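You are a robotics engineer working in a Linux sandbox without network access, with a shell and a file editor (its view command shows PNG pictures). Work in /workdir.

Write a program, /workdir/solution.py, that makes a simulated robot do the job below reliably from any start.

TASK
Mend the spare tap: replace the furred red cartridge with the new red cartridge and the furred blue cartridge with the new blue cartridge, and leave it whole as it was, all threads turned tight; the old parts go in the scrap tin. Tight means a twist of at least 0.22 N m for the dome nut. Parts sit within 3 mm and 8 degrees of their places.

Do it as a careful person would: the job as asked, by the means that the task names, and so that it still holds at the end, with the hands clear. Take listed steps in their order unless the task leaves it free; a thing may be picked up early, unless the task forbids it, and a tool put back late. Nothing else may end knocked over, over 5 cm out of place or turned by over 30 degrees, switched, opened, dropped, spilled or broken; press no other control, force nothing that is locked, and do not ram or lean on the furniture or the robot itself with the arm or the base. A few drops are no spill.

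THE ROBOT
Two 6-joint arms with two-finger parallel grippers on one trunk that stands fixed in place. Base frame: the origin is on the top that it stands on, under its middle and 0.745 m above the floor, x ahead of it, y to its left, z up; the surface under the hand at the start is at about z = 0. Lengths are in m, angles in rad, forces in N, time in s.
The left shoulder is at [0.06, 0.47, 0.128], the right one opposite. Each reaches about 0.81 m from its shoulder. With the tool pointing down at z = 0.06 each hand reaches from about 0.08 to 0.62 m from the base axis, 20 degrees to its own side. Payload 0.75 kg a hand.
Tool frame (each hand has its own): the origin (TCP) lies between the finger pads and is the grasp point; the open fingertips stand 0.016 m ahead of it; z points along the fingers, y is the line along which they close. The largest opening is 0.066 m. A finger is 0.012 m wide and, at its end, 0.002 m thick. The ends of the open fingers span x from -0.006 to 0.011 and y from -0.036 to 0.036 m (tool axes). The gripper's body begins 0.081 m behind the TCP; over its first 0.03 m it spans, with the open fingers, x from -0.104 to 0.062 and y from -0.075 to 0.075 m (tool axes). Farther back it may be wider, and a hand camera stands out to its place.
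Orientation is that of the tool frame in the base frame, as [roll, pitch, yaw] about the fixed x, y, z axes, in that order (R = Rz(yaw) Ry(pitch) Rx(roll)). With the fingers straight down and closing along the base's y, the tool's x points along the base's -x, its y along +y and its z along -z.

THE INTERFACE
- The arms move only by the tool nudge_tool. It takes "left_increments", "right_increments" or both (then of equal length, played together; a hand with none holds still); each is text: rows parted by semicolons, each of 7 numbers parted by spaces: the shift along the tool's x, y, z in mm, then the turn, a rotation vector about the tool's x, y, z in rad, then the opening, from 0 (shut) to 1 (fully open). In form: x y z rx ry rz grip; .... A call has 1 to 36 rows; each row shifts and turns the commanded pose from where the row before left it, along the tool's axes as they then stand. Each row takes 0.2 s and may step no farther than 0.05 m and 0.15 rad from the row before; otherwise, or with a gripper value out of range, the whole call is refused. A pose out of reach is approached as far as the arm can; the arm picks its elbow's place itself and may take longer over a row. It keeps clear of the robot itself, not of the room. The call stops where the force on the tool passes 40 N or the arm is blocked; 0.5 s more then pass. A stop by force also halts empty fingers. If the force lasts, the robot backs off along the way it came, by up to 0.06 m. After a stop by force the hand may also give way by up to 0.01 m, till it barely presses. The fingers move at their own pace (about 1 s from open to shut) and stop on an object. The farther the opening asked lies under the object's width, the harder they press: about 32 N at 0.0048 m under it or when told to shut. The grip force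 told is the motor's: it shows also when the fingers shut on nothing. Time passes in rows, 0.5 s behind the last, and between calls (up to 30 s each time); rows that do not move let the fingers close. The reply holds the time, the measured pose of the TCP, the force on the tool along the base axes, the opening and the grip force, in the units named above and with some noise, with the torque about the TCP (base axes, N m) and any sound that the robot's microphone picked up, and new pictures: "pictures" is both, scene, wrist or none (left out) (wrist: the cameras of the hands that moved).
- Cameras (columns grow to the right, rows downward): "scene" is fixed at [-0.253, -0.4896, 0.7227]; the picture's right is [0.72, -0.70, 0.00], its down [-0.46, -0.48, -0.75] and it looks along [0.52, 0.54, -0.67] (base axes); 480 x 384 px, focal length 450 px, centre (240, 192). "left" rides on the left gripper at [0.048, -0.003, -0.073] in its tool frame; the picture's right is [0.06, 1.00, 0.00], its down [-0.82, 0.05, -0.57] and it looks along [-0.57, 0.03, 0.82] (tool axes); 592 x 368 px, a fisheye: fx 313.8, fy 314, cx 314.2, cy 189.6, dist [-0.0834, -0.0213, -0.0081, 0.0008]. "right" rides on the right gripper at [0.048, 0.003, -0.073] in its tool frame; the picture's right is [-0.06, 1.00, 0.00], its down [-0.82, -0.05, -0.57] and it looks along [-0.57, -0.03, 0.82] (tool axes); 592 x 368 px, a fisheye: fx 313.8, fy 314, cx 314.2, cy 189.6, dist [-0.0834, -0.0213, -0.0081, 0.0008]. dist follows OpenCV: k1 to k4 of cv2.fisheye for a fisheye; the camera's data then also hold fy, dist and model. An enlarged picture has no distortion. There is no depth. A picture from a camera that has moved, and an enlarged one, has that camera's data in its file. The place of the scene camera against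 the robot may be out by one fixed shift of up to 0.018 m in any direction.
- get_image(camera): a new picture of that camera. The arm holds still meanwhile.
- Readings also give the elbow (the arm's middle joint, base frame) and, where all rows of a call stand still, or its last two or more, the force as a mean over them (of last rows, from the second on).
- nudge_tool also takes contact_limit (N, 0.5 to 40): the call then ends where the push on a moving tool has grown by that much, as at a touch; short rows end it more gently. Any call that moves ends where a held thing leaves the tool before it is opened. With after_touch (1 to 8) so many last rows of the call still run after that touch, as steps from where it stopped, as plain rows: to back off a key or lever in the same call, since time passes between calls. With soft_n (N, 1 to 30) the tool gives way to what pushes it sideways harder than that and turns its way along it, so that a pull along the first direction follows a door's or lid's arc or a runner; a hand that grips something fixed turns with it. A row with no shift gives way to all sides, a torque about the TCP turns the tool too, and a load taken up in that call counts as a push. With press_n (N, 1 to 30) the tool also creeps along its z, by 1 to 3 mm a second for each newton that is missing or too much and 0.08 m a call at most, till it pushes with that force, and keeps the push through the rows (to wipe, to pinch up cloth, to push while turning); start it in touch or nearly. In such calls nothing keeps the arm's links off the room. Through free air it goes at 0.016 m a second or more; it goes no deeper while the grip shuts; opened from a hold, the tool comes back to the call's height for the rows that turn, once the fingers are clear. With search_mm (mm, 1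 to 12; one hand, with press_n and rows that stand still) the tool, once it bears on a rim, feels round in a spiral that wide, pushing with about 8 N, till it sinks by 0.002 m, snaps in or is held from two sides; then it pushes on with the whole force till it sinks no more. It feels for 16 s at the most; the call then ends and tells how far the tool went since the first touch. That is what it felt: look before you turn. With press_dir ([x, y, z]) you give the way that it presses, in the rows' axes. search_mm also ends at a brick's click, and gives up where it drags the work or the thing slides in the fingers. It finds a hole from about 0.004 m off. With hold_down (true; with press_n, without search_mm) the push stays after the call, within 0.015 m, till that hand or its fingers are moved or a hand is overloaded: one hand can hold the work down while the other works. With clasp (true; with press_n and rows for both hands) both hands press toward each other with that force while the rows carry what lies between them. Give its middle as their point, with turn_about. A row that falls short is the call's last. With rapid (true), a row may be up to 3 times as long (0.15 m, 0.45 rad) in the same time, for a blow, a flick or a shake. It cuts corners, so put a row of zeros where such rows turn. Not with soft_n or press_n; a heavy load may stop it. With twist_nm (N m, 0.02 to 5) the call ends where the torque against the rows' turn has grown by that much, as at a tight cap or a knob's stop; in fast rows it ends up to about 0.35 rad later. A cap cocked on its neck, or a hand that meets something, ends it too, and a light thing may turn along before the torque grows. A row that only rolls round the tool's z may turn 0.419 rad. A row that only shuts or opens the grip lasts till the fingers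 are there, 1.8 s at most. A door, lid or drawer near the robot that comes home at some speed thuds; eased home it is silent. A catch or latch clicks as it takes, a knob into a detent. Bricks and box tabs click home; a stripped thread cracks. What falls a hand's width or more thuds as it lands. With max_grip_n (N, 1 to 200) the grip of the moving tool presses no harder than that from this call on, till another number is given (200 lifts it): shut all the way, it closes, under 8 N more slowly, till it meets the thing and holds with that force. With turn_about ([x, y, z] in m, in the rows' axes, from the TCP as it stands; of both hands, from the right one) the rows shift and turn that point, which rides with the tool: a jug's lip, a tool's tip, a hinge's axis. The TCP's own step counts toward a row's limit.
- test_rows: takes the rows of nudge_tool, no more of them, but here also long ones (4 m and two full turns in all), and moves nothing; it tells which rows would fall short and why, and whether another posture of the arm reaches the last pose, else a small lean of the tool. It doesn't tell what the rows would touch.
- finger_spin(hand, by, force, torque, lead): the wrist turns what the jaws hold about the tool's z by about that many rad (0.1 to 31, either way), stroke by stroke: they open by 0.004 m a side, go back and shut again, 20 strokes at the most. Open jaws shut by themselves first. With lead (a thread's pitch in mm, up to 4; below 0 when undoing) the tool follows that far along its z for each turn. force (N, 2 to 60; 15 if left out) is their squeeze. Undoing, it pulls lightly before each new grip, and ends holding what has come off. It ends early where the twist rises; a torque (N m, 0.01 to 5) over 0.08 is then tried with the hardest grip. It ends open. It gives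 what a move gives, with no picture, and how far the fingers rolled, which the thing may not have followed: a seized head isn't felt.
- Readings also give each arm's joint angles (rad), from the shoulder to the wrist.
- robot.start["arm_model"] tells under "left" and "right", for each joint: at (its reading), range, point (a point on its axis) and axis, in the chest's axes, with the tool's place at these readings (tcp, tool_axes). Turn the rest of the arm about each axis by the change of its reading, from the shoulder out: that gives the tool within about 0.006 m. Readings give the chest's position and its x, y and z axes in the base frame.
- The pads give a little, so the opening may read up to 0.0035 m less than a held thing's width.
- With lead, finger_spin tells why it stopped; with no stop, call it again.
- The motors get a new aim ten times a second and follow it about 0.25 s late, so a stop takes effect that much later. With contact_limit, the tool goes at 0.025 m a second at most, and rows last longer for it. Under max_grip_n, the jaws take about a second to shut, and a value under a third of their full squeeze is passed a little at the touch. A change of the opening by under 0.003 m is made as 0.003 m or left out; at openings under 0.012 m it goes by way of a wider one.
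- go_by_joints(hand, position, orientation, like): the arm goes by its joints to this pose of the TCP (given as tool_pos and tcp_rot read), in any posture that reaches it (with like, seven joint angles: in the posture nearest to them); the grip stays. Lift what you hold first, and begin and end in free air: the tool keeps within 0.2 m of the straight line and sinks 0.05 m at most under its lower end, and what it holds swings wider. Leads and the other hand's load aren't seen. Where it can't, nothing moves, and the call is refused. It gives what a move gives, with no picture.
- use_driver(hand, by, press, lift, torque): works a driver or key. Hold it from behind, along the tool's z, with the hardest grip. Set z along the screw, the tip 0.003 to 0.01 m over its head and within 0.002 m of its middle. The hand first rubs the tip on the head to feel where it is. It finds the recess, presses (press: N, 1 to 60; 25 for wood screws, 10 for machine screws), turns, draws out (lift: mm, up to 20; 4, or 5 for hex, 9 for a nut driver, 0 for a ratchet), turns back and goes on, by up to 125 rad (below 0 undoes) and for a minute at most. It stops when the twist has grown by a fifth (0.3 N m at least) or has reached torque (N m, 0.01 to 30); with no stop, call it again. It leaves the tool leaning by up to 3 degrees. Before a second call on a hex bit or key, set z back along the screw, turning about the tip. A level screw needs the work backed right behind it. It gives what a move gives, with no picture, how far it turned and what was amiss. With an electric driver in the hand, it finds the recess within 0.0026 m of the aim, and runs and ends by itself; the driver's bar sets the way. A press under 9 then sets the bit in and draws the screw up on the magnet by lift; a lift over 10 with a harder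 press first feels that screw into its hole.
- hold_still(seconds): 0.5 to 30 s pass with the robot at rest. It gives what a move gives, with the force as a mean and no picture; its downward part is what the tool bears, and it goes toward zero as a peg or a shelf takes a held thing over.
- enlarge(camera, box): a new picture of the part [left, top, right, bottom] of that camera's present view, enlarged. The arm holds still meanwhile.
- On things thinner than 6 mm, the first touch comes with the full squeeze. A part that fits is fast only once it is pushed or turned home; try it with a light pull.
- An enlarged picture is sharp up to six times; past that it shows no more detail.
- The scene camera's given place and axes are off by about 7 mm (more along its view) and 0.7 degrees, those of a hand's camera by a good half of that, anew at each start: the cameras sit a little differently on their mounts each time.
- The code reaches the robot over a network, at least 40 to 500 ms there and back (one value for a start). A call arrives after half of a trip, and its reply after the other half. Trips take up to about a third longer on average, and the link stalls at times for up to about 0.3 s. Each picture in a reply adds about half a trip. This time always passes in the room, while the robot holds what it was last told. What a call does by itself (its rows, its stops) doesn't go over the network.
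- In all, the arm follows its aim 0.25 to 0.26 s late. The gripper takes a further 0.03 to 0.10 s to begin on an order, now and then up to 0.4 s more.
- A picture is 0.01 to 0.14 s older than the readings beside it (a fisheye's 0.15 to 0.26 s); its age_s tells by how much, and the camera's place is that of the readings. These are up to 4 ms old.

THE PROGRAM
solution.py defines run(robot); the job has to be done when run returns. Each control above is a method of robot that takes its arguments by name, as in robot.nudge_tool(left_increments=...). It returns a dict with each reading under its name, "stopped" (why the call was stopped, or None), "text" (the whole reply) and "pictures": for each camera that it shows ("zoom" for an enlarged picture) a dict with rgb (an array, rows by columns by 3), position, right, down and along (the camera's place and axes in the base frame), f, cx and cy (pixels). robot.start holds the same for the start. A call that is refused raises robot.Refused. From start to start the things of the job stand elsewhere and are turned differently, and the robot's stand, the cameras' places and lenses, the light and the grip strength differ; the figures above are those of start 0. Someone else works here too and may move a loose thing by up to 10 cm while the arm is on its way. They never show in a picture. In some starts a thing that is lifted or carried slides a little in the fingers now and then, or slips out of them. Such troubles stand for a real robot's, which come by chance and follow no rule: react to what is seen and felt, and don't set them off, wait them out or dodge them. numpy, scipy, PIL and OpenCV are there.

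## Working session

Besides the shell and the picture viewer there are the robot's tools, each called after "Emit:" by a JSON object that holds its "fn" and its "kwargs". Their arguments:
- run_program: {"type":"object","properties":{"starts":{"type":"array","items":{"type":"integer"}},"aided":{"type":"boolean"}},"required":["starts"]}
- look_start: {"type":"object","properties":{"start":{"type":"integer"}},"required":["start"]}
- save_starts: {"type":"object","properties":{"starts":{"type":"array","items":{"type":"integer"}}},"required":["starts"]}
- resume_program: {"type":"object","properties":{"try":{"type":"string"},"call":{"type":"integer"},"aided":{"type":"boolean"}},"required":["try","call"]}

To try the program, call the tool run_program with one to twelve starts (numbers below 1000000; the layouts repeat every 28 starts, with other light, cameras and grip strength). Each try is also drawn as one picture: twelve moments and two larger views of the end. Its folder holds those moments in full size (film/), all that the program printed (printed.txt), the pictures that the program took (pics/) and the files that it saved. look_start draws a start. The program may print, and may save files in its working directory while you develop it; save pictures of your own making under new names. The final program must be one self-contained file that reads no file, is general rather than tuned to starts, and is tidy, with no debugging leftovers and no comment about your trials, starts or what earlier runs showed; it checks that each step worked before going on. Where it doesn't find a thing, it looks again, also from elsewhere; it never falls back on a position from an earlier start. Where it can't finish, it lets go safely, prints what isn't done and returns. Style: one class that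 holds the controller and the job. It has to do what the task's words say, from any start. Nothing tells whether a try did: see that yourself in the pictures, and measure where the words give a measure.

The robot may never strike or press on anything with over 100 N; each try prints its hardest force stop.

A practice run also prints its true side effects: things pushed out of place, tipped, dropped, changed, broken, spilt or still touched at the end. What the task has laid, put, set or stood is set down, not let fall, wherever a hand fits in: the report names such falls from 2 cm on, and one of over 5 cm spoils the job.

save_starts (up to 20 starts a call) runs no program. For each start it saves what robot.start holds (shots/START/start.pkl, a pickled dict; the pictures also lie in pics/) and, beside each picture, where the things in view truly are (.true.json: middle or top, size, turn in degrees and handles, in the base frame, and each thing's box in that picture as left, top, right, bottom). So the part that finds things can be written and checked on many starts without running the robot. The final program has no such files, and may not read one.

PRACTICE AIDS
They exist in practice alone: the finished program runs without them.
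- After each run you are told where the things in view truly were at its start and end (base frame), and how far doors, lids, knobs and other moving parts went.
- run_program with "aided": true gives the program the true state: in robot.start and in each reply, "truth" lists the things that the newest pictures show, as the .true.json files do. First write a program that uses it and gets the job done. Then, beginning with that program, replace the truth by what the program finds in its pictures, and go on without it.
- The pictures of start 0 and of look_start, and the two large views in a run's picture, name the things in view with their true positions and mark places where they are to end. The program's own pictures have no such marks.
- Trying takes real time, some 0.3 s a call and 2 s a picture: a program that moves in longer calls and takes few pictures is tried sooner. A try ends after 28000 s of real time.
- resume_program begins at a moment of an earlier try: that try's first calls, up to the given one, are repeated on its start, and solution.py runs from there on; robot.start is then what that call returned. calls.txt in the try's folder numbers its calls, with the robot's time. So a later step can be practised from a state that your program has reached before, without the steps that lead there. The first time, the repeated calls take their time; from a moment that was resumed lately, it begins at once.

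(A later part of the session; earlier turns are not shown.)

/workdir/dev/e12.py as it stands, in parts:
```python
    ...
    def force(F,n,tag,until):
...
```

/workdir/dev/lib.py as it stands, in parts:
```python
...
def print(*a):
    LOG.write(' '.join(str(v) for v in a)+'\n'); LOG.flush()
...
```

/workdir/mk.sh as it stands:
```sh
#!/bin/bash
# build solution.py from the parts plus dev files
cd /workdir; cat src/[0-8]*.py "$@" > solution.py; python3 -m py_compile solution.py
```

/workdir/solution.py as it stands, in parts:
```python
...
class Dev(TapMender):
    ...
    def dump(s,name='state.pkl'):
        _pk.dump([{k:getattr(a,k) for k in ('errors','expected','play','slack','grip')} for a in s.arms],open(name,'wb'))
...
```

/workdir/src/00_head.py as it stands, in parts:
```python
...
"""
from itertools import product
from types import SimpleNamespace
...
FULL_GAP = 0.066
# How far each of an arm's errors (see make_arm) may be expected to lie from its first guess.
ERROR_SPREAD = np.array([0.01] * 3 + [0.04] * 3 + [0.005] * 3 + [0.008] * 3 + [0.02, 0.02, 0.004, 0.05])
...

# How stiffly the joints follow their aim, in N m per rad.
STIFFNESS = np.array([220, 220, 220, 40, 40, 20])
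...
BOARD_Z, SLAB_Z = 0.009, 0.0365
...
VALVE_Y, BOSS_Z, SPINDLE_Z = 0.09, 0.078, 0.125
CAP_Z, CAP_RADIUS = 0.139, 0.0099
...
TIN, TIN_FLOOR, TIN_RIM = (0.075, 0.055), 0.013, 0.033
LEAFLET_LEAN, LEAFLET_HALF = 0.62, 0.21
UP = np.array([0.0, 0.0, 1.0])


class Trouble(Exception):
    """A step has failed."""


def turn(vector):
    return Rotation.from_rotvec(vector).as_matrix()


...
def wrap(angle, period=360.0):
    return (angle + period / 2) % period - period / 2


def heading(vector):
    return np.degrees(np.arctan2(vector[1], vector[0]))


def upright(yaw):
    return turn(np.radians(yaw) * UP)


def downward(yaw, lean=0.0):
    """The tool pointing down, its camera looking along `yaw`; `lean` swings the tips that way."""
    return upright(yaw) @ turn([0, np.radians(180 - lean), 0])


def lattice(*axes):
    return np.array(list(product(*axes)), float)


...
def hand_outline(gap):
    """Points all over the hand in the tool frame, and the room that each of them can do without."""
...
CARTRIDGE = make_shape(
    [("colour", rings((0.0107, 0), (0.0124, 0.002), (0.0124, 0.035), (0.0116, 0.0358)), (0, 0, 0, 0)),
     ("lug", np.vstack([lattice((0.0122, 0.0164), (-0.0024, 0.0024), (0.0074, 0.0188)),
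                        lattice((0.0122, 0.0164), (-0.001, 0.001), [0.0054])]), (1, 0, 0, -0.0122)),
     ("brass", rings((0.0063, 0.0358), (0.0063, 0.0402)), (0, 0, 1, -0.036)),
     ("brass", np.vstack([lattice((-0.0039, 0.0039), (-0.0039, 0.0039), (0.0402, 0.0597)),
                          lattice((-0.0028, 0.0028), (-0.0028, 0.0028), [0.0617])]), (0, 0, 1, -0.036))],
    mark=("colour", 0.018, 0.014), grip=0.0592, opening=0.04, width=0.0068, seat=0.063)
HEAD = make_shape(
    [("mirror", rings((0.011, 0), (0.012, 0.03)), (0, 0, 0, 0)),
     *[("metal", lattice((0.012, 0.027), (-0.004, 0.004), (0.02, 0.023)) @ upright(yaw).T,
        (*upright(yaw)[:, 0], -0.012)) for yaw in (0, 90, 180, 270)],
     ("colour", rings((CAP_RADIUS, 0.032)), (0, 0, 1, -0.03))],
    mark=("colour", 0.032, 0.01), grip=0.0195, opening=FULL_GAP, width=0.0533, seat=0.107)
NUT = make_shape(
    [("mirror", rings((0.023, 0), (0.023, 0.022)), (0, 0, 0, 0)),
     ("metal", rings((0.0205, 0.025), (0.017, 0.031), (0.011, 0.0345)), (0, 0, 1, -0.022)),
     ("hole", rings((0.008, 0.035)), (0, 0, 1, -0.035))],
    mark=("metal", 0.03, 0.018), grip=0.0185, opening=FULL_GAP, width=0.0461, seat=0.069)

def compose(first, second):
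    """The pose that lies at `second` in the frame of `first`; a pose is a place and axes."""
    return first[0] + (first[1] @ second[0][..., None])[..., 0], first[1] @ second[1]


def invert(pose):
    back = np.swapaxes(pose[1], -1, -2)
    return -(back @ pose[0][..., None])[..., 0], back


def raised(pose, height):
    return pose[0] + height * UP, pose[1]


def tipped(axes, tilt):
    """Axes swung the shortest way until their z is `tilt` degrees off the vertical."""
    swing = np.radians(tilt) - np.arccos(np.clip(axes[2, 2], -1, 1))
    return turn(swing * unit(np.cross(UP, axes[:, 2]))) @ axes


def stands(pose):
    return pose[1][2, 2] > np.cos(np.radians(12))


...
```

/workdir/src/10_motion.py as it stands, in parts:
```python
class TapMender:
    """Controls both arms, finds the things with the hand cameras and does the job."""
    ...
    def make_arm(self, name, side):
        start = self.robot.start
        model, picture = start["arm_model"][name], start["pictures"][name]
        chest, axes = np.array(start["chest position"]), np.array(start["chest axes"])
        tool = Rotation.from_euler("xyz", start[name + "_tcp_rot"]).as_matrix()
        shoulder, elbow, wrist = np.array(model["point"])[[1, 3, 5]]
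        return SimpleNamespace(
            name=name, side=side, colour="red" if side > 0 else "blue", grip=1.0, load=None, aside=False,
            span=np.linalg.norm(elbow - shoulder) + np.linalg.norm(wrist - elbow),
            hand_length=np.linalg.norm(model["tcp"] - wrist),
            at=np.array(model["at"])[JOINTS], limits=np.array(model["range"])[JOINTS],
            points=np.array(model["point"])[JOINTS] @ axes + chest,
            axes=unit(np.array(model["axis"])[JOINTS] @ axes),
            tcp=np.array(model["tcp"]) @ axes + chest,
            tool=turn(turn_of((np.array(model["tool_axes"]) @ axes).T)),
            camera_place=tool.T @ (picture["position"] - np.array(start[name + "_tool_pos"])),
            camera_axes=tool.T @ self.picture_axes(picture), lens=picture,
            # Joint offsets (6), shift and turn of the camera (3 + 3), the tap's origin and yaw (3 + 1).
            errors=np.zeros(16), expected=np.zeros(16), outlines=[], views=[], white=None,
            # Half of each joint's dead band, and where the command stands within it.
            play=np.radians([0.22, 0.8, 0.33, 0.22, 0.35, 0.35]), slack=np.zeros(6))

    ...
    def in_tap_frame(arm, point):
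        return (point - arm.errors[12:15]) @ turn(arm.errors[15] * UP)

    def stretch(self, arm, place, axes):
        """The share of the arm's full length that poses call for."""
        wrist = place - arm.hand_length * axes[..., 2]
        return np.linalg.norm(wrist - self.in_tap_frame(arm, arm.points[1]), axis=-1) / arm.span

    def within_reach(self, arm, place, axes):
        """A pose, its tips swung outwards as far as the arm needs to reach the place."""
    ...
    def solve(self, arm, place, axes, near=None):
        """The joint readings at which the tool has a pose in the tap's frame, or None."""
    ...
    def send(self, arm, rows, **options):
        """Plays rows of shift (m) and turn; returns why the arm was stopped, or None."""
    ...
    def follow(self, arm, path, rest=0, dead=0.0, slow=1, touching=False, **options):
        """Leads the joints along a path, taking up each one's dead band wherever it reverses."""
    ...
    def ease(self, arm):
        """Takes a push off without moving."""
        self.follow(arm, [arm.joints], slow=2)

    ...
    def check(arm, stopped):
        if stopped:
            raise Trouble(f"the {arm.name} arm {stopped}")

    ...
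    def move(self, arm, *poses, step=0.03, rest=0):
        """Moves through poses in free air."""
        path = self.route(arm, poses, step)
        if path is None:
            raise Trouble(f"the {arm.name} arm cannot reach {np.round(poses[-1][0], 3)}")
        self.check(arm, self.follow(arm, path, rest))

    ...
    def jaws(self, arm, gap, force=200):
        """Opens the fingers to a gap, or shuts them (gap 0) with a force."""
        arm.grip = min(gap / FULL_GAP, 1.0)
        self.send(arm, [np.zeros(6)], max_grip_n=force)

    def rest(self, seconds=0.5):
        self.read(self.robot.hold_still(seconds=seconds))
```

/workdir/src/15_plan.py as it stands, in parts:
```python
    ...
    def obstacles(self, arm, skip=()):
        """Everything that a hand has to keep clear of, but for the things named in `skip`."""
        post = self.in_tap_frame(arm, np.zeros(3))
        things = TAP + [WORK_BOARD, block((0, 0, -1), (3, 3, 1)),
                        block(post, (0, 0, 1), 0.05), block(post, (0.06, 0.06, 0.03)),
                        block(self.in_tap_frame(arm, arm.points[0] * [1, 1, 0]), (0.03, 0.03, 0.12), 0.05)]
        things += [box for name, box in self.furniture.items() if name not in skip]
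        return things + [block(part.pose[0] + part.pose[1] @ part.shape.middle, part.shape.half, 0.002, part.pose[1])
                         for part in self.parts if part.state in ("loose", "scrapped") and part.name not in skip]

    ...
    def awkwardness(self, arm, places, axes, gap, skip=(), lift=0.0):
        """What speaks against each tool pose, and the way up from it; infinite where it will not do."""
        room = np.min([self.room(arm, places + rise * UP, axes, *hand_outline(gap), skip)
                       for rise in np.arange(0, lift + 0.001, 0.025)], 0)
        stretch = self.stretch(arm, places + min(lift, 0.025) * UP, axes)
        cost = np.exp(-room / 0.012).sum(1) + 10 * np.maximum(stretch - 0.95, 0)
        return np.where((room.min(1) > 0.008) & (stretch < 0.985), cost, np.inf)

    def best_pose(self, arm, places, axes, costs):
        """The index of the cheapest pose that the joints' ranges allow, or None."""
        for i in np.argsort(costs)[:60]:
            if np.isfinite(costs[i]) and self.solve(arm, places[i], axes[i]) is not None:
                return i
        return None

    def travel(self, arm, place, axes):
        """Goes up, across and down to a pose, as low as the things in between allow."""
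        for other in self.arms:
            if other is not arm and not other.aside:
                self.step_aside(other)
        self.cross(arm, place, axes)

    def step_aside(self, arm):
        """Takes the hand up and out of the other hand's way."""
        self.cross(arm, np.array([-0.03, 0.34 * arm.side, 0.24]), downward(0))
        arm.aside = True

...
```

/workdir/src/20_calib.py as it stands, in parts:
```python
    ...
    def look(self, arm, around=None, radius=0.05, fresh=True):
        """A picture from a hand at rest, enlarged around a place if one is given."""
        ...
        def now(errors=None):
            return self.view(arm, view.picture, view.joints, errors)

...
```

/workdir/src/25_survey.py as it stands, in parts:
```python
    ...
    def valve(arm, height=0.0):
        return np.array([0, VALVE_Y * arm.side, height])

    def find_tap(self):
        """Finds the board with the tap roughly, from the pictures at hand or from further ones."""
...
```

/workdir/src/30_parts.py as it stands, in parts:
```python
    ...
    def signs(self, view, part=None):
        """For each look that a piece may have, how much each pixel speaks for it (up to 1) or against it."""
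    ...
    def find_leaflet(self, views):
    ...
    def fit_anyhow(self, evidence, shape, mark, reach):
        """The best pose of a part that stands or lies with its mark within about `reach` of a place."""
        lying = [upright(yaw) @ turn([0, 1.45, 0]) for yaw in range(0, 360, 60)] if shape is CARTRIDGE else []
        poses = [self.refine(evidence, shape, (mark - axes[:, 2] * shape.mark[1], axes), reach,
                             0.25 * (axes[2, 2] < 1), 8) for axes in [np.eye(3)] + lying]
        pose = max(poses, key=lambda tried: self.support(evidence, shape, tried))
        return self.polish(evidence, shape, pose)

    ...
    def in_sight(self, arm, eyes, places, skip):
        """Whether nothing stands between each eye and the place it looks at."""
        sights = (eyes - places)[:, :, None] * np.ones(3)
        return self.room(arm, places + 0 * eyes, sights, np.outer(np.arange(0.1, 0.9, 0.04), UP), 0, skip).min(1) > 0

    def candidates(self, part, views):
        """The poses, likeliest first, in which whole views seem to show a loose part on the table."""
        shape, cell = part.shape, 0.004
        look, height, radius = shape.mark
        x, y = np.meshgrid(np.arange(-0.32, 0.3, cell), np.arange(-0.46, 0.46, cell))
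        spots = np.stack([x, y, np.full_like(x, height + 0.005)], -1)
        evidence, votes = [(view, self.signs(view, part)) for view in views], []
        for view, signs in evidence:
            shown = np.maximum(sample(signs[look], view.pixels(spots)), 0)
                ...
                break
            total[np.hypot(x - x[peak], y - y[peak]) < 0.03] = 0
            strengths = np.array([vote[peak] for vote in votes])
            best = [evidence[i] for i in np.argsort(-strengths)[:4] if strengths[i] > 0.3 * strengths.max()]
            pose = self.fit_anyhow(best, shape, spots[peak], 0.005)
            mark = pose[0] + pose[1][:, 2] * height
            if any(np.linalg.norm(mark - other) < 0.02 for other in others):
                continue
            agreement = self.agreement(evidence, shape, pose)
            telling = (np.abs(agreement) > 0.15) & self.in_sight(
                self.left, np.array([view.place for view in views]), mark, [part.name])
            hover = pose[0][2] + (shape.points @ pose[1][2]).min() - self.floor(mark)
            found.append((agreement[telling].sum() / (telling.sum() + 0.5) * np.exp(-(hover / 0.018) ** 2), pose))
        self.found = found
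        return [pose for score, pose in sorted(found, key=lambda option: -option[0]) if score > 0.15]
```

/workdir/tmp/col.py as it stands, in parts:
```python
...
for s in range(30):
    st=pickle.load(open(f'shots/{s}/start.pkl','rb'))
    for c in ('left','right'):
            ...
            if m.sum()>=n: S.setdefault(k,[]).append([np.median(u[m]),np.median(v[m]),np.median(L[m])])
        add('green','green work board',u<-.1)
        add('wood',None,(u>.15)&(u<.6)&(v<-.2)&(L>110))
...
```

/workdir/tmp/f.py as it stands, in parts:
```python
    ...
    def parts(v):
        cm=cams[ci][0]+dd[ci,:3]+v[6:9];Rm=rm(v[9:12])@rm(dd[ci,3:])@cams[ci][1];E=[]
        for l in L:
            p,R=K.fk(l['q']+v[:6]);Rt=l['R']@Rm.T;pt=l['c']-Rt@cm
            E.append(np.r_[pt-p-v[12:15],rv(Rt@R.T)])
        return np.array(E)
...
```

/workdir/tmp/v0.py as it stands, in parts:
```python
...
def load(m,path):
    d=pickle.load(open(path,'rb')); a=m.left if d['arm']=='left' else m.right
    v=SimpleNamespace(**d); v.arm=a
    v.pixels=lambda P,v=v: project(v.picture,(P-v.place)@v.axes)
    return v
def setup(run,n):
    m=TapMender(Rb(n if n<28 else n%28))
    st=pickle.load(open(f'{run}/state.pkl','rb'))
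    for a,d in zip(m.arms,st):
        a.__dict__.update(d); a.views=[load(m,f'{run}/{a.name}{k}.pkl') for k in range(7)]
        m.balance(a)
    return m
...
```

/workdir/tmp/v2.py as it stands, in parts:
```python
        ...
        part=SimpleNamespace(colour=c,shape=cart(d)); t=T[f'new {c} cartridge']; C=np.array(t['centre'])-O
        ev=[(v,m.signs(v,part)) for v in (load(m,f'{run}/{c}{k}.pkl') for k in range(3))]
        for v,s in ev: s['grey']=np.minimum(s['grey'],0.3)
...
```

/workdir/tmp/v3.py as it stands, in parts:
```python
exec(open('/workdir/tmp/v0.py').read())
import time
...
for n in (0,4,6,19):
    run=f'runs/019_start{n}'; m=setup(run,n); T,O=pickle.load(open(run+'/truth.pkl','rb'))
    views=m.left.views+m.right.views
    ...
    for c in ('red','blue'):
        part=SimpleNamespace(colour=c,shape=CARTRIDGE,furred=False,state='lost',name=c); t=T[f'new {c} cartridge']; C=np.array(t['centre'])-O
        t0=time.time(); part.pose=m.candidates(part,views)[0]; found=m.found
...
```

```bash
cd /workdir && python3 - <<'E'
s=open('src/30_parts.py').read()
s=s.replace('''            agreement = self.agreement(evidence, shape, pose)
            telling''','''            others.append(mark)
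            agreement = self.agreement(evidence, shape, pose)
            telling''')
s=s.replace("        self.found = found\n","")
s+='''    def survey(self, number):
        """Whole views of the table all round from both hands; each number gives other viewpoints."""
        views = []
        x, y, z = ((-0.06, 0.19, 0.21), (0.05, 0.13, 0.23), (-0.1, 0.29, 0.2))[number % 3]
        for arm in sorted(self.arms, key=lambda arm: arm.aside):
            if not arm.load:
                self.jaws(arm, FULL_GAP)
            for yaw in np.array([80, -5, -90, -175]) - 15 * number:
                pose = self.within_reach(arm, [x, y * arm.side, z], downward(yaw * arm.side))
                if self.solve(arm, *pose) is not None:
                    self.travel(arm, *pose)
                    views.append(self.look(arm))
        return views

    def close_up(self, arm, part, pose, radius=0.05):
        """An enlarged view of a part that is thought to have a pose, and its signs."""
        view = self.look(arm, pose[0] + pose[1] @ part.shape.middle, radius)
        return view, self.signs(view, part)

    def inspect(self, part):
        """Looks at a loose part closely from two sides and notes its pose; tells whether it was there."""
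        shape = part.shape
        mark = part.pose[0] + part.pose[1][:, 2] * shape.mark[1]
        arm = min(self.arms, key=lambda arm: self.stretch(arm, mark, downward(0)))
        yaws, leans, distances = lattice(range(-180, 180, 15), range(0, 50, 10), (0.085, 0.13)).T
        axes = np.array([downward(*angles) for angles in zip(yaws, leans)])
        places = mark - axes[:, :, 2] * distances[:, None]
        costs = self.awkwardness(arm, places, axes, FULL_GAP) + np.abs(leans - 15) / 50 + 10 * distances
        costs += 3 * ~self.in_sight(arm, places + axes @ arm.camera_place, mark, [part.name])
        self.jaws(arm, FULL_GAP)
        evidence = []
        for _ in range(2):
            best = self.best_pose(arm, places, axes, costs)
            if best is None:
                return False
            self.travel(arm, places[best], axes[best])
            evidence.append(self.close_up(arm, part, part.pose, 0.055))
            costs += 1 + np.cos(np.radians(yaws - yaws[best]))
        part.pose = self.fit_anyhow(evidence, shape, mark, 0.005)
        part.sure = self.agreement(evidence, shape, part.pose).min() > PLAINLY_SEEN
        return part.sure

    def find(self, part):
        """Makes sure where a loose part is: at its last place, or wherever further views show it."""
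        if part.state == "loose" and self.inspect(part):
            return
        for number in range(3):
            part.state = "lost"
            for pose in self.candidates(part, self.survey(number))[:2]:
                part.pose, part.state = pose, "loose"
                if self.inspect(part):
                    return
        part.state = "lost"
        raise Trouble(f"the {part.name} was not found")

    def look_in_hand(self, arm):
        """Measures how the part lies between the fingers now."""
        part = arm.load
        evidence = [self.close_up(arm, part, compose(self.pose(arm), part.pose), 0.042)]
        tool = self.pose(arm)
        pose = self.refine(evidence, part.shape, compose(tool, part.pose), (0.002, 0.0003, 0.002),
                           (0.006, 0.05, 0.03), 24, *tool)
        part.pose = compose(invert(tool), pose)

'''
open('src/30_parts.py','w').write(s)
s=open('src/00_head.py').read()
s=s.replace("UP = np.array([0.0, 0.0, 1.0])\n","""UP = np.array([0.0, 0.0, 1.0])

# The agreement between a picture and a part's shape from which the part counts as seen.
PLAINLY_SEEN = 0.35
# The wrist's torque reading (N m) at which a dome nut is tight, with the wrist's own friction allowed for.
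TIGHT = 0.45
""")
s=s.replace("opening=0.04,","opening=0.046,").replace("opening=FULL_GAP, width=0.0461","opening=0.059, width=0.0461")
open('src/00_head.py','w').write(s)
s=open('src/15_plan.py').read()
a=s.index("        room = np.min([self.room("); b=s.index("    def best_pose(")
s=s[:a]+'''        stretch = self.stretch(arm, places + min(lift, 0.025) * UP, axes)
        costs, near = np.full(len(places), np.inf), np.flatnonzero(stretch < 0.985)
        if len(near):
            room = np.min([self.room(arm, places[near] + rise * UP, axes[near], *hand_outline(gap), skip)
                           for rise in np.arange(0, lift + 0.001, 0.025)], 0)
            costs[near] = np.where(room.min(1) > 0.008, np.exp(-room / 0.012).sum(1), np.inf)
        return costs + 10 * np.maximum(stretch - 0.95, 0)

'''+s[b:]
open('src/15_plan.py','w').write(s)
E
cat > src/40_handling.py <<'E'
    # ------------------------------------------------------------------ handling loose parts

    @staticmethod
    def grips(shape, pose, leaning):
        """Tool poses in a part's frame for taking it as it stands or lies, and what speaks against each."""
        if stands(pose):
            yaws, leans = lattice(range(0, 360, 15 if shape is NUT else 90),
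                                  (0, 15, -15, 30, -30) if leaning and shape is CARTRIDGE else [0]).T
            axes = np.array([downward(*angles) for angles in zip(yaws, leans)])
            return (np.tile(shape.grip * UP, (len(axes), 1)), axes), np.abs(leans) / 40
        flips, leans, rises = lattice((0, 180), range(-40, 41, 10) if leaning else [-40], (0.002, 0.004, 0.006)).T
        axes = np.array([downward(heading(pose[1][:, 2]) + flip, lean) for flip, lean in zip(flips, leans)])
        costs = 150 * rises if leaning else np.where(flips, np.inf, 150 * rises)
        return (BODY_GRIP * UP + np.outer(rises, UP) @ pose[1], pose[1].T @ axes), costs

    def best_grips(self, arm, part, leaning, count=1):
        """The best grips on a loose part that the arm can take, each with its cost."""
        grips, costs = self.grips(part.shape, part.pose, leaning)
        places, axes = compose(part.pose, grips)
        costs = costs + self.awkwardness(arm, places, axes, part.shape.opening, [part.name], 0.05)
        order = [i for i in np.argsort(costs) if np.isfinite(costs[i])]
        usable = (i for i in order if self.solve(arm, places[i], axes[i]) is not None)
        return [(costs[i], (grips[0][i], grips[1][i])) for i in islice(usable, count)]

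    def free_spots(self, part, axes, taker, near):
        """Poses on the board for a part that is tilted like `axes`, rated for the arm that is to take it next."""
        shape = part.shape
        x, y, yaws = lattice(np.arange(-0.14, 0.09, 0.0225), np.arange(-0.27, 0.271, 0.0225), range(0, 360, 30)).T
        turned = turn(np.radians(yaws)[:, None] * UP) @ axes
        places = np.c_[x, y, np.full_like(x, BOARD_Z - (shape.points @ axes[2]).min())]
        places[:, :2] -= (turned @ shape.middle)[:, :2]
        room = self.room(taker, places + 0.025 * UP, turned, shape.corners, 0, [part.name])
        free = room.min(1) > 0.018
        places, turned = places[free], turned[free]
        (shifts, spins), costs = self.grips(shape, (places[0], axes), False)
        tools = compose((places[:, None], turned[:, None]), (shifts[:24:1 + len(shifts) // 6], spins[:24:1 + len(shifts) // 6]))
        costs = costs[:24:1 + len(shifts) // 6] + self.awkwardness(
            taker, tools[0].reshape(-1, 3), tools[1].reshape(-1, 3, 3), shape.opening, [part.name], 0.025
        ).reshape(len(places), -1)
        costs += (np.exp(-room[free] / 0.025).sum(1) + 1.5 * np.linalg.norm((places - near)[:, :2], axis=1))[:, None]
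        usable = np.isfinite(costs.min(1))
        return SimpleNamespace(poses=(places[usable], turned[usable]), taker=taker, costs=costs[usable],
                               tools=(tools[0][usable], tools[1][usable]))

    def best_spot(self, arm, part, grip, spots):
        """The cost and the pose of the best spot for a part that the arm holds by a grip."""
        places, axes = compose(spots.poses, grip)
        costs = spots.costs.min(1) + self.awkwardness(arm, places, axes, part.shape.opening, [part.name], 0.025)
        for i in np.argsort(costs)[:80]:
            if (np.isfinite(costs[i]) and self.solve(arm, places[i], axes[i]) is not None
                    and self.best_pose(spots.taker, spots.tools[0][i], spots.tools[1][i], spots.costs[i]) is not None):
                return costs[i], (spots.poses[0][i], spots.poses[1][i])
        return np.inf, None

    def shut_on(self, arm, part, width):
        """Shuts the fingers and checks by their gap that they hold the part as intended."""
        self.jaws(arm, 0)
        if not -0.002 < arm.gap - width < 0.002 + 0.15 * width * (part.shape is CARTRIDGE):
            raise Trouble(f"the fingers read {arm.gap * 1000:.1f} mm on the {part.name}")

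    def rise(self, arm, height):
        self.move(arm, self.within_reach(arm, *raised(self.pose(arm), height)), step=0.012)

    def take(self, arm, part, grip):
        """Picks a loose part up by a grip, after a last look from just above it."""
        shape = part.shape
        self.jaws(arm, shape.opening)
        self.travel(arm, *self.within_reach(arm, *raised(compose(part.pose, grip), 0.045)))
        evidence = [self.close_up(arm, part, part.pose)]
        seen = self.refine(evidence, shape, part.pose, (0.003, 0.003, 0), (0, 0, 0.08 * (shape is not NUT)))
        part.sure = False
        if self.agreement(evidence, shape, seen)[0] < PLAINLY_SEEN or np.linalg.norm(seen[0] - part.pose[0]) > 0.006:
            raise Trouble(f"the {part.name} is not where it was")
        tool = compose(seen, grip)
        self.move(arm, raised(tool, 0.025), raised(tool, 0.004), step=0.008)
        self.settle(arm, *tool)
        self.shut_on(arm, part, shape.width if stands(seen) else BODY_WIDTH)
        self.hold(arm, part, seen, grip)
        self.rise(arm, 0.03)

    def hold(self, arm, part, pose, grip):
        """Notes that a part which had a pose now rides in the hand, squared up by the pads."""
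        place, axes = invert(grip)
        place[[0, 2]] = compose(invert(self.pose(arm)), pose)[0][[0, 2]]
        part.pose, part.state, arm.load, arm.width = (place, axes), "held", part, arm.gap

    def let_go(self, arm, state):
        part, arm.load = arm.load, None
        part.pose, part.state = compose(self.pose(arm), part.pose), state
        self.jaws(arm, part.shape.opening)

    def put_down(self, arm, pose, state="loose"):
        """Sets the held part down in a pose, feeling for the floor before it lets go."""
        part = arm.load
        self.travel(arm, *self.within_reach(arm, *raised(compose(pose, invert(part.pose)), 0.04)))
        if part.shape is CARTRIDGE:
            self.look_in_hand(arm)
        tool = compose(pose, invert(part.pose))
        self.move(arm, raised(tool, 0.009), step=0.01)
        self.settle(arm, *raised(tool, 0.007), within=0.002)
        short = self.drive(arm, *raised(tool, -0.012), limit=4)
        if not 0.001 < short < 0.02:
            raise Trouble(f"the {part.name} did not come down on its spot")
        self.let_go(arm, state)
        part.pose = np.r_[part.pose[0][:2], pose[0][2]], tipped(part.pose[1], 0 if stands(pose) else 90)
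        part.sure = stands(pose)
        self.rise(arm, 0.045)

    def park(self, arm, taker):
        """Sets the held part on the board, where the taker can pick it up."""
        part = arm.load
        place, axes = compose(self.pose(arm), part.pose)
        for tilt, next_arm in product((0, 90), (taker, arm)):
            spots = self.free_spots(part, tipped(axes, tilt), next_arm, place)
            pose = self.best_spot(arm, part, invert(part.pose), spots)[1]
            if pose:
                return self.put_down(arm, pose)
        raise Trouble(f"there is no room for the {part.name}")

    def shift(self, part, taker):
        """Moves a loose part so that it stands within the taker's reach, or at least comes a step closer."""
        grips = [(arm, *option) for arm in self.arms for option in self.best_grips(arm, part, True, 24)]
        for next_arm, tilt in product(sorted(self.arms, key=lambda arm: arm is not taker), (0, 90)):
            if stands(part.pose) and (tilt or next_arm is not taker):
                continue
            spots = self.free_spots(part, tipped(part.pose[1], tilt), next_arm, part.pose[0])
            best = (np.inf,)
            for arm, cost, grip in sorted(grips, key=lambda option: option[1]):
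                if cost + spots.costs.min(initial=np.inf) < best[0]:
                    spot_cost, pose = self.best_spot(arm, part, grip, spots)
                    best = min(best, (cost + spot_cost, arm, grip, pose), key=lambda option: option[0])
            if np.isfinite(best[0]):
                _, arm, grip, pose = best
                self.take(arm, part, grip)
                return self.put_down(arm, pose)
        raise Trouble(f"the {part.name} cannot be picked up where it is")

    def bring(self, arm, part):
        """Gets a part to stand where the arm can take it from straight above, and returns that grip."""
        for _ in range(4):
            for holder in self.arms:
                if holder.load:
                    self.park(holder, arm)
            if not part.sure:
                self.find(part)
            grips = self.best_grips(arm, part, False) if stands(part.pose) else []
            if grips:
                return grips[0][1]
            self.shift(part, arm)
        raise Trouble(f"the {part.name} could not be brought within reach")

E
cat > src/50_job.py <<'E'
    # ------------------------------------------------------------------ working on a valve

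    def seat(self, arm, part):
        """A part's pose on its valve."""
        return self.valve(arm, part.shape.seat), upright(180 if part.shape is CARTRIDGE else 0)

    def stroke_start(self, arm, way):
        """The tool's axes over the valve from which the wrist can roll a whole stroke that way (1 tightens)."""
        return downward(heading(self.valve(arm) - self.in_tap_frame(arm, arm.points[0])) + way * STROKE / 2)

    def come_over(self, arm, height, axes):
        self.travel(arm, self.valve(arm, height), axes)
        self.recheck_tap(arm)

    def grip_on_valve(self, arm, part, height, axes):
        """Takes hold of a part on the valve with open fingers that are round it or above it."""
        place = self.valve(arm, height)
        self.move(arm, (np.r_[place[:2], min(self.pose(arm)[0][2], height + 0.004)], axes), step=0.008)
        self.settle(arm, place, axes)
        self.shut_on(arm, part, part.shape.width)

    def roll(self, arm, angle, **options):
        """Rolls the wrist alone by so many degrees (above 0 tightens); returns why it was stopped, or None."""
        path = arm.joints + np.outer(np.linspace(0, np.radians(angle), int(abs(angle) / 8.3) + 2)[1:], np.eye(6)[5])
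        return self.follow(arm, path, touching=True, **options)

    def take_off(self, arm, part):
        """Frees the head, the nut or the cartridge from the valve and lifts it clear."""
        shape = part.shape
        height = shape.seat + shape.grip
        axes = self.stroke_start(arm, -1) if shape is NUT else downward(0)
        self.jaws(arm, shape.opening)
        self.come_over(arm, 0.175, axes)
        self.grip_on_valve(arm, part, height, axes)
        if shape is NUT:
            self.unscrew(arm, part)
        gripped = self.pose(arm)
        clear = (BOSS_Z if shape is CARTRIDGE else SPINDLE_Z) + shape.grip + 0.008
        if self.drive(arm, self.valve(arm, clear), gripped[1], limit=32) > 0.002:
            raise Trouble(f"the {part.name} does not come off")
        self.rest()
        if arm.gap < shape.width - 0.002:
            raise Trouble(f"the fingers slid off the {part.name}")
        seat = self.seat(arm, part)
        grip = shape.grip * UP, seat[1].T @ downward(heading(-gripped[1][:, 0]))
        lift = 0 if shape is NUT else gripped[0][2] - height
        self.hold(arm, part, compose(self.pose(arm), invert(raised(grip, lift))), grip)

    def unscrew(self, arm, nut):
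        """Turns the gripped nut back, stroke by stroke, until a light pull lifts it."""
        for stroke in range(1, 8):
            self.check(arm, self.roll(arm, -STROKE))
            place, axes = self.pose(arm)
            if stroke >= 4 and self.drive(arm, self.valve(arm, place[2] + 0.008), axes, limit=6) < 0.002:
                return
            self.jaws(arm, NUT.opening)
            height = NUT.seat + NUT.grip + min(stroke * STROKE / 360, 3) * PITCH
            self.grip_on_valve(arm, nut, height, self.stroke_start(arm, -1))
        raise Trouble(f"the {nut.name} does not come loose")

    def put_on(self, arm, part):
        """Fits a part to the valve; one that an earlier attempt left there comes off first."""
        shape = part.shape
        if part.state == "fitted":
            self.take_off(arm, part)
        self.take(arm, part, self.bring(arm, part))
        seat, rim = self.seat(arm, part), BOSS_Z if shape is CARTRIDGE else SPINDLE_Z
        if shape is NUT:
            seat = seat[0], self.stroke_start(arm, 1) @ part.pose[1]
        place, axes = compose(seat, invert(part.pose))
        self.come_over(arm, place[2] + rim - shape.seat + 0.025, axes)
        if shape is not NUT:
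            self.look_in_hand(arm)
        tool = compose(seat, invert(part.pose))
        above = raised(tool, rim - shape.seat + 0.005)
        self.move(arm, raised(above, 0.002), step=0.008)
        self.settle(arm, *above, within=0.0004, point=part.pose[0])
        if shape is CARTRIDGE:
            self.lower_cartridge(arm, tool)
        elif shape is NUT:
            self.screw_on(arm, tool)
        else:
            self.press_on(arm, raised(tool, rim - shape.seat - 0.003))
        self.rise(arm, 0.175 - self.pose(arm)[0][2])

    def lower_cartridge(self, arm, tool):
        short = self.drive(arm, *raised(tool, -0.008), limit=8)
        if abs(short - 0.008) > 0.0035:
            raise Trouble(f"the {arm.load.name} stopped {(short - 0.008) * 1000:.0f} mm off its seat")
        self.let_go(arm, "fitted")

    def screw_on(self, arm, tool):
        """Lowers the nut onto its thread, runs it down and turns it tight."""
        nut, thread = arm.load, 3 * PITCH
        short = self.drive(arm, *tool, limit=4)
        if short > thread + 0.004:
            raise Trouble(f"the {nut.name} does not go over the cartridge")
        self.let_go(arm, "fitted")
        turned = 0.0
        while turned < 5 * 360:
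            height = NUT.seat + NUT.grip + max(thread - turned / 360 * PITCH, 0)
            self.grip_on_valve(arm, nut, height, self.stroke_start(arm, 1))
            self.check(arm, self.push(arm, *self.pose(arm), -3))
            start, tight = arm.joints[5], False
            while not tight and np.degrees(arm.joints[5] - start) < STROKE - 10:
                stopped = self.roll(arm, STROKE - np.degrees(arm.joints[5] - start), twist_nm=0.2,
                                    slow=1 + (turned > 800))
                if stopped and "torque" not in stopped:
                    self.check(arm, stopped)
                tight = stopped and self.tighten(arm)
            turned += np.degrees(arm.joints[5] - start)
            self.ease(arm)
            self.jaws(arm, NUT.opening)
            if tight and turned < 2 * 360:
                raise Trouble(f"the {nut.name} jammed after {turned / 360:.1f} turns")
            if tight:
                return
        raise Trouble(f"the {nut.name} does not get tight")

    def tighten(self, arm):
        """Twists on in small steps; tells whether the torque of a tight nut was reached."""
        for _ in range(10):
            self.check(arm, self.send(arm, [np.radians(0.6) * np.eye(6)[5]] + [np.zeros(6)] * 2))
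            if arm.moment[2] > TIGHT:
                return True
        return False

    def press_on(self, arm, tool):
        """Starts the head on the spindle, lets it find its way down, and presses it home by its cap."""
        head, axes = arm.load, downward(0)
        self.drive(arm, *tool, limit=0, stride=0.002)
        self.let_go(arm, "fitted")
        self.move(arm, (self.valve(arm, 0.18), tool[1]), step=0.01)
        self.jaws(arm, 0)
        home = self.valve(arm, CAP_Z) - tool[1] @ FINGERTIP, tool[1]
        self.settle(arm, *raised(home, 0.022))
        short = self.drive(arm, *raised(home, -0.005), limit=28, stride=0.004)
        if not 0.002 < short < 0.0075:
            raise Trouble(f"the {head.name} ended {(short - 0.005) * 1000:.0f} mm off its seat")

    # ------------------------------------------------------------------ the job

    def remove(self, arm, part):
        """Gets a part off the valve; the head and the nut wait on the board."""
        if part.state == "fitted":
            self.take_off(arm, part)
        if not part.furred:
            self.bring(arm, part)

    def scrap(self, part):
        """Stands an old cartridge in the tin, which the left arm reaches."""
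        arm = self.left
        if arm.load is not part:
            self.take(arm, part, self.bring(arm, part))
        self.travel(arm, self.furniture["tin"][0] + [-0.04, 0, 0.19], downward(0))
        if not self.find_tin([self.look(arm)]) and not any(self.find_tin(self.survey(n)) for n in range(3)):
            raise Trouble("the scrap tin was not found")
        middle, axes, _, _ = self.furniture["tin"]
        x, y, yaws = lattice((-0.035, 0, 0.035), (-0.015, 0.015), range(0, 360, 45)).T
        poses = middle + np.c_[x, y, np.full_like(x, TIN_FLOOR)] @ axes.T, turn(np.radians(yaws)[:, None] * UP)
        tools = compose(poses, invert(part.pose))
        costs = self.awkwardness(arm, *tools, part.shape.opening, ["tin"], 0.05)
        costs += np.exp(-self.room(arm, *poses, part.shape.corners, 0, ["tin"]) / 0.02).sum(1)
        best = self.best_pose(arm, *tools, costs)
        if best is None:
            raise Trouble("the scrap tin is out of reach")
        self.put_down(arm, (poses[0][best], poses[1][best]), "scrapped")

    def recover(self):
        """After a failed step: notes a part that has left the fingers, and takes the hands up."""
        self.rest()
        for arm in self.arms:
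            if arm.aside:
                continue
            if arm.load and arm.gap < arm.width - 0.004:
                arm.load.state, arm.load.sure, arm.load = "lost", False, None
            self.ease(arm)
            if not arm.load:
                self.jaws(arm, max(min(arm.gap + 0.03, NUT.opening), arm.gap + 0.012))
            height = 0.2 - self.pose(arm)[0][2]
            if height > 0:
                self.rise(arm, height)

    def persist(self, step, *things):
        """Does a step, and begins it again from how things then are whenever it fails."""
        for attempt in range(ATTEMPTS):
            try:
                if attempt:
                    self.recover()
                return step(*things)
            except Trouble:
                if attempt == ATTEMPTS - 1:
                    raise

    def add_part(self, name, shape, colour, state, furred=False):
        self.parts.append(SimpleNamespace(name=name, shape=shape, colour=colour, state=state, furred=furred,
                                          pose=None, sure=False))
        return self.parts[-1]

    def prepare(self):
        """Finds the tap, calibrates both arms on it, and finds what stands about it."""
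        self.find_tap()
        for arm in self.arms:
            self.persist(self.calibrate, arm)
        views = self.left.views + self.right.views
        self.find_leaflet(views)
        if not self.find_tin(views) and not any(self.find_tin(self.survey(n)) for n in range(3)):
            raise Trouble("the scrap tin was not found")
        for part in self.parts:
            poses = self.candidates(part, views) if part.state == "lost" else []
            if poses:
                part.pose, part.state = poses[0], "loose"

    def mend(self):
        steps = [("finding the things", self.prepare)]
        for arm, water in ((self.left, "hot"), (self.right, "cold")):
            head = self.add_part(f"{water} tap head", HEAD, arm.colour, "fitted")
            nut = self.add_part(f"{water} dome nut", NUT, arm.colour, "fitted")
            old = self.add_part(f"furred {arm.colour} cartridge", CARTRIDGE, arm.colour, "fitted", furred=True)
            new = self.add_part(f"new {arm.colour} cartridge", CARTRIDGE, arm.colour, "lost")
            steps += [(f"fetching the {new.name}", self.bring, arm, new),
                      *[(f"taking off the {part.name}", self.remove, arm, part) for part in (head, nut, old)],
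                      (f"scrapping the {old.name}", self.scrap, old),
                      *[(f"fitting the {part.name}", self.put_on, arm, part) for part in (new, nut, head)]]
        self.work_through(steps)

    def work_through(self, steps):
        for number, (_, step, *things) in enumerate(steps):
            try:
                self.persist(step, *things)
            except Trouble as trouble:
                print(f"Stopped because {trouble}. Not done:", ", ".join(step[0] for step in steps[number:]) + ".")
                break
        self.withdraw()

    def withdraw(self):
        """Sets down whatever is still held and takes both hands out of the way."""
        for arm in self.arms:
            try:
                self.recover()
                if arm.load:
                    self.park(arm, arm)
                self.step_aside(arm)
            except Trouble as trouble:
                print(f"The {arm.name} hand could not be cleared away: {trouble}.")
E
cat > src/90_run.py <<'E'


def run(robot):
    TapMender(robot).mend()
E
python3 - <<'E'
s=open('/workdir/src/00_head.py').read()
s=s.replace("from itertools import product","from itertools import islice, product")
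s=s.replace("TIGHT = 0.45\n","""TIGHT = 0.45
# The nut's pitch, and by how many degrees one stroke of the wrist turns it.
PITCH, STROKE = 0.0015, 300
# How far from its foot a lying cartridge is gripped, and what the fingers then read.
BODY_GRIP, BODY_WIDTH = 0.032, 0.0238
ATTEMPTS = 5
""")
s=s.replace("# How stiffly","# Where the shut fingers end.\nFINGERTIP = np.array([0.0046, 0.0, 0.0155])\n# How stiffly")
open('/workdir/src/00_head.py','w').write(s)
s=open('/workdir/src/10_motion.py').read()
s=s.replace("load=None, aside=False,","load=None, width=0.0, aside=False,")
open('/workdir/src/10_motion.py','w').write(s)
s=open('/workdir/src/40_handling.py').read()
s=s.replace("range(0, 360, 15 if shape is NUT else 90)","range(0, 360, 60 if shape is NUT else 90)")
s=s.replace('''        (shifts, spins), costs = self.grips(shape, (places[0], axes), False)
        tools = compose((places[:, None], turned[:, None]), (shifts[:24:1 + len(shifts) // 6], spins[:24:1 + len(shifts) // 6]))
        costs = costs[:24:1 + len(shifts) // 6] + self.awkwardness(
            taker, tools[0].reshape(-1, 3), tools[1].reshape(-1, 3, 3), shape.opening, [part.name], 0.025
        ).reshape(len(places), -1)
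''','''        grips, costs = self.grips(shape, (near, axes), False)
        tools = compose((places[:, None], turned[:, None]), grips)
        costs = costs + self.awkwardness(taker, tools[0].reshape(-1, 3), tools[1].reshape(-1, 3, 3), shape.opening,
                                         [part.name], 0.025).reshape(len(places), -1)
''')
s=s.replace('''        flips, leans, rises = lattice((0, 180), range(-40, 41, 10) if leaning else [-40], (0.002, 0.004, 0.006)).T
''','''        flips, leans, rises = (lattice((0, 180), range(-35, 36, 14), (0.003, 0.006)) if leaning
                               else lattice([0], [-35], [0.003])).T
''')
s=s.replace('''        costs = 150 * rises if leaning else np.where(flips, np.inf, 150 * rises)
        return (BODY_GRIP * UP + np.outer(rises, UP) @ pose[1], pose[1].T @ axes), costs
''','''        return (BODY_GRIP * UP + np.outer(rises, UP) @ pose[1], pose[1].T @ axes), 200 * rises
''')
open('/workdir/src/40_handling.py','w').write(s)
E
cat > dev/dbg.py <<'E'


import pickle as _pk, time as _time, traceback as _tb, copy as _copy
np.set_printoptions(precision=1, suppress=True, linewidth=200)
LOG=open('log.txt','w')
def log(*a):
    LOG.write(' '.join(str(v) for v in a)+'\n'); LOG.flush()
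def _overlay(v,shape,pose):
    img=np.ascontiguousarray(v.picture['rgb'][:,:,::-1])
    px=v.pixels(shape.points@pose[1].T+pose[0])
    for sp in shape.spans: cv2.polylines(img,[cv2.convexHull(np.rint(px[sp]*16).astype(np.int32))],True,(0,255,255),1,cv2.LINE_AA,4)
    return img
def fmt(pose):
    p,A=pose; return f"{np.round(p*1000,1)} yaw={heading(A[:,0]):.1f} z={np.round(A[:,2]*57.3,1)}"
class Counter:
    def __init__(s,robot,start=None): s.r=robot; s.n=0; s.start=start or robot.start; s.Refused=robot.Refused
    def __getattr__(s,k):
        f=getattr(s.r,k)
        def g(**kw):
            s.n+=1; rep=f(**kw); s.last=rep
            if rep.get('truth'): s.truth=rep['truth']
            ex=[l for l in rep['text'].split('\n') if l.startswith(('heard','stopped'))]
            if ex: log('        | call',s.n,*ex)
            return rep
        return g
class Dev(TapMender):
    t=0; shots=0; O=None; evid=()
    def read(s,rep):
        if 'time_s' in rep: s.t=rep['time_s']
        return super().read(rep)
    def say(s,*a): log(f"[{s.robot.n} t={s.t:.0f}]",*a)
    def show(s,a,tag=''):
        p,R=s.pose(a); e=np.degrees(Rotation.from_matrix(R@np.diag([-1.,1,-1])).as_euler('xyz'))
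        s.say(f"{tag:10s} {a.name[0]} p={np.round(p*1000,1)} e={np.round(e,1)} F={a.force} Mz={a.moment[2]} gap={a.gap*1000:.1f} gf={a.squeeze}")
    def true(s,name):
        T=getattr(s.robot,'truth',None)
        if not T: return
        if s.O is None:
            s.O=np.array([t for t in s.robot.start['truth'] if t['name']=='green work board'][0]['centre'])*[1,1,0]+[.03,0,0]
        for x in T:
            if x['name']==name or ('dome' in name and 'dome' in x['name']): log('        T',x['name'],np.round((np.array(x['centre'])-s.O)*1000),'yaw',wrap(x['yaw']-90),'tilt',x.get('tilt'))
    def close_up(s,arm,part,pose,radius=0.05):
        r=super().close_up(arm,part,pose,radius); s.evid=list(s.evid)+[r]; return r
    def picture(s,tag,part,pose):
        for v,sg in s.evid:
            s.shots+=1; name=f"v{s.shots:02d}_{tag}"
            cv2.imwrite(name+'.jpg',_overlay(v,part.shape,pose))
            _pk.dump(dict(picture=v.picture,place=v.place,axes=v.axes,tool=v.tool,tool_axes=v.tool_axes,gap=v.gap,joints=v.joints,arm=v.arm.name,white=v.arm.white,pose=pose,name=part.name),open(name+'.pkl','wb'))
        if s.evid:
            s.say('  seen',tag,s.shots,part.name,'mid',np.round((pose[0]+pose[1]@part.shape.middle)*1000,1),fmt(pose),'agree',[round(float(x),2) for x in s.agreement(s.evid,part.shape,pose)]); s.true(part.name)
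        s.evid=()
    def inspect(s,part):
        s.evid=(); r=super().inspect(part); s.picture('insp',part,part.pose); return r
    def look_in_hand(s,arm):
        s.evid=(); b=arm.load.pose; r=super().look_in_hand(arm); s.say('  in hand',fmt(b),'->',fmt(arm.load.pose)); s.picture('hand',arm.load,compose(s.pose(arm),arm.load.pose)); return r
    def refine(s,evidence,shape,pose,*a,**k):
        r=super().refine(evidence,shape,pose,*a,**k)
        if getattr(s,'taking',None):
            part=s.taking; s.taking=None; s.say('  moved by',np.round((r[0]-pose[0])*1000,1)); s.picture('take',part,r)
        return r
    def take(s,arm,part,grip):
        s.evid=(); s.say('take',arm.name,part.name,fmt(compose(part.pose,grip))); s.taking=part
        try: return super().take(arm,part,grip)
        finally: s.taking=None
    def put_down(s,arm,pose,state='loose'):
        part=arm.load; s.say('put_down',arm.name,part.name,fmt(pose)); super().put_down(arm,pose,state); s.say('  put',fmt(part.pose))
    def shut_on(s,arm,part,width):
        try: super().shut_on(arm,part,width)
        finally: s.show(arm,'  shut')
    def drive(s,arm,place,axes,limit,stride=0.003):
        s.trace=[]; z0=s.pose(arm)[0]
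        try: r=super().drive(arm,place,axes,limit,stride)
        finally: s.say('  drive',np.round(z0*1000,1),'to',np.round(place*1000,1),' '.join(s.trace)); s.trace=None
        s.show(arm,f'  short {r*1000:.1f}'); return r
    def push(s,arm,place,axes,force,slow=4):
        r=super().push(arm,place,axes,force,slow)
        if getattr(s,'trace',None) is not None: p=s.pose(arm)[0]; s.trace.append(f"{abs(force):.0f}:{p[2]*1000:.1f}({np.linalg.norm((p-place)[:2])*1000:.1f},{arm.force[2]:.0f})")
        return r
    def settle(s,arm,place,axes,*a,**k):
        n=s.robot.n; r=super().settle(arm,place,axes,*a,**k)
        if s.robot.n-n>7 or r>.002: s.say(f'  settle {s.robot.n-n} calls miss {r*1000:.2f}')
        return r
    def roll(s,arm,angle,**k):
        r=super().roll(arm,angle,**k); s.show(arm,f'  roll {angle:.0f}'); return r
    def tighten(s,arm):
        n=s.robot.n; r=super().tighten(arm); s.show(arm,f'  tighten {r} {s.robot.n-n}'); return r
    def recheck_tap(s,arm):
        b=arm.errors.copy(); super().recheck_tap(arm); d=arm.errors-b; s.say('  tap moved',np.round(d[12:14]*1000,1),round(np.degrees(d[15]),2))
    def calibrate(s,a):
        super().calibrate(a); s.say(a.name,np.degrees(a.errors[:6]),a.errors[6:9]*1000,'play',np.round(np.degrees(a.play)*100))
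    def candidates(s,part,views):
        r=super().candidates(part,views); s.say('candidates',part.name,[fmt(p) for p in r]); return r
    def find_tin(s,views):
        r=super().find_tin(views); s.say('tin',r,fmt(s.furniture['tin'][:2]) if r else ''); return r
    def recover(s):
        s.say('recover'); super().recover()
    def persist(s,step,*things):
        def wrapped(*t):
            try: return step(*t)
            except Trouble as e:
                s.say('TROUBLE',e); print('trouble at',s.robot.n,step.__name__,str(e)[:110]); s.evid=(); raise
        return super().persist(wrapped,*things)
    def work_through(s,steps):
        first=0
        if RESUME:
            first,n,arms,parts,s.furniture,s.O=_pk.load(open(RESUME,'rb'))
            for p,d in zip(s.parts,parts): p.__dict__.update(d)
            for a,d in zip(s.arms,arms): a.__dict__.update(d); a.load=next((p for p in s.parts if p.name==d['load']),None)
            s.robot.n=n; s.rest()
        def marked(k,name,step):
            def go(*t):
                if k not in s.done:
                    s.done.add(k); s.say('=====',k,name,f'cpu {_time.process_time():.0f}')
                    _pk.dump((k,s.robot.n,[{**{f:getattr(a,f) for f in ('errors','expected','play','slack','grip','white','aside','width')},'load':a.load and a.load.name} for a in s.arms],
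                        [{f:getattr(p,f) for f in ('pose','state','sure')} for p in s.parts],s.furniture,s.O),open(f'step{k}.pkl','wb'))
                return step(*t)
            go.__name__=f'{k} {name}'; return go
        s.done=set()
        super().work_through([(name,marked(k,name,step),*t) for k,(name,step,*t) in enumerate(steps)][first:LAST])
RESUME=None; LAST=None; START=None
def run(robot):
    start=_pk.load(open(START,'rb')) if START else None
    if not START: _pk.dump(robot.start,open('start.pkl','wb'))
    m=Dev(Counter(robot,start))
    try: m.mend()
    except Exception: log(_tb.format_exc()); raise
E
./mk.sh dev/dbg.py && cat > tmp/p1.py <<'E'
exec(open('/workdir/tmp/v0.py').read())
import time
def fmt(pose):
    p,A=pose; return f"{np.round(p*1000)} yaw={heading(A[:,0]):.0f} z={np.round(A[:,2]*57.3)}"
for n in (0,4,6,19):
    run=f'runs/019_start{n}'; m=setup(run,n); T,O=pickle.load(open(run+'/truth.pkl','rb'))
    views=m.left.views+m.right.views
    m.find_leaflet(views); m.find_tin(views)
    for c in ('red','blue'):
        part=m.add_part(c,CARTRIDGE,c,'loose'); t=T[f'new {c} cartridge']; C=np.array(t['centre'])-O
        ev=[(v,m.signs(v,part)) for v in (load(m,f'{run}/{c}{k}.pkl') for k in range(2))]
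        part.pose=m.fit_anyhow(ev,CARTRIDGE,C,.005); part.sure=True
        print(n,c,fmt(part.pose),m.agreement(ev,CARTRIDGE,part.pose))
    def take(arm,part,grip): print('   take',arm.name,fmt(compose(part.pose,grip))); m.g=grip; m.p=part
    def put(arm,pose): print('   put',fmt(pose),'tool',fmt(compose(pose,m.g)),round(time.time()-t0,1)); m.p.pose=pose
    m.take=take; m.put_down=put
    for a,part in zip(m.arms,m.parts):
        t0=time.time()
        try: g=m.bring(a,part); print('  final',a.name,fmt(compose(part.pose,g)))
        except Trouble as e: print('TROUBLE',e)
E
python3 tmp/p1.py
```

```text
0 red [-128. -222.    9.] yaw=148 z=[ 0.  0. 57.] [0.7  0.79]
0 blue [114.   4.  11.] yaw=96 z=[52. -0. 24.] [0.84 0.75]
   take right [-128. -222.   68.] yaw=-122 z=[  0.   0. -57.]
   put [-138.  134.    9.] yaw=148 z=[ 0.  0. 57.] tool [-138.  134.   68.] yaw=-122 z=[  0.   0. -57.] 0.6
  final left [-138.  134.   68.] yaw=-122 z=[  0.   0. -57.]
   take right [143.   4.  31.] yaw=180 z=[  7.  -0. -57.]
   put [  86. -269.    9.] yaw=-135 z=[-0.  0. 57.] tool [  89. -273.   44.] yaw=-60 z=[-27.  47. -18.] 3.0
  final right [  86. -269.   68.] yaw=135 z=[  0.  -0. -57.]
4 red [ -63. -239.    8.] yaw=-51 z=[ 0.  0. 57.] [0.77 0.77]
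4 blue [111. -33.  12.] yaw=-85 z=[57.  0.  8.] [0.81 0.8 ]
   take right [ -63. -239.   67.] yaw=-141 z=[ 12.   9. -55.]
   put [-142.  113.    9.] yaw=-21 z=[ 0.  0. 57.] tool [-142.  113.   68.] yaw=-111 z=[  5.  14. -55.] 0.6
  final left [-142.  113.   68.] yaw=-111 z=[  0.   0. -57.]
TROUBLE the blue cannot be picked up where it is
6 red [-144. -198.    9.] yaw=-177 z=[ 0.  0. 57.] [0.68 0.78]
6 blue [90. 94. 10.] yaw=-43 z=[ 0.  0. 57.] [0.71 0.69]
   take right [-144. -198.   68.] yaw=93 z=[  0.  -0. -57.]
   put [-142.  111.    9.] yaw=33 z=[ 0.  0. 57.] tool [-142.  111.   68.] yaw=-57 z=[ -0.   0. -57.] 0.6
  final left [-142.  111.   68.] yaw=123 z=[  0.  -0. -57.]
   take left [90. 94. 69.] yaw=47 z=[-19. -21. -50.]
   put [-142. -136.    9.] yaw=17 z=[ 0.  0. 57.] tool [-142. -136.   68.] yaw=107 z=[  9. -27. -50.] 1.1
  final right [-142. -136.   68.] yaw=107 z=[  0.  -0. -57.]
19 red [ -73. -178.    8.] yaw=-141 z=[ 0.  0. 57.] [0.77 0.74]
19 blue [119. -85.  13.] yaw=84 z=[57.  3. -2.] [0.82 0.71]
   take right [ -73. -178.   68.] yaw=-141 z=[  0.   0. -57.]
   put [-141.  114.    9.] yaw=-51 z=[ 0.  0. 57.] tool [-141.  114.   68.] yaw=-51 z=[ -0.   0. -57.] 0.4
  final left [-141.  114.   68.] yaw=-51 z=[ -0.   0. -57.]
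TROUBLE the blue cannot be picked up where it is
```

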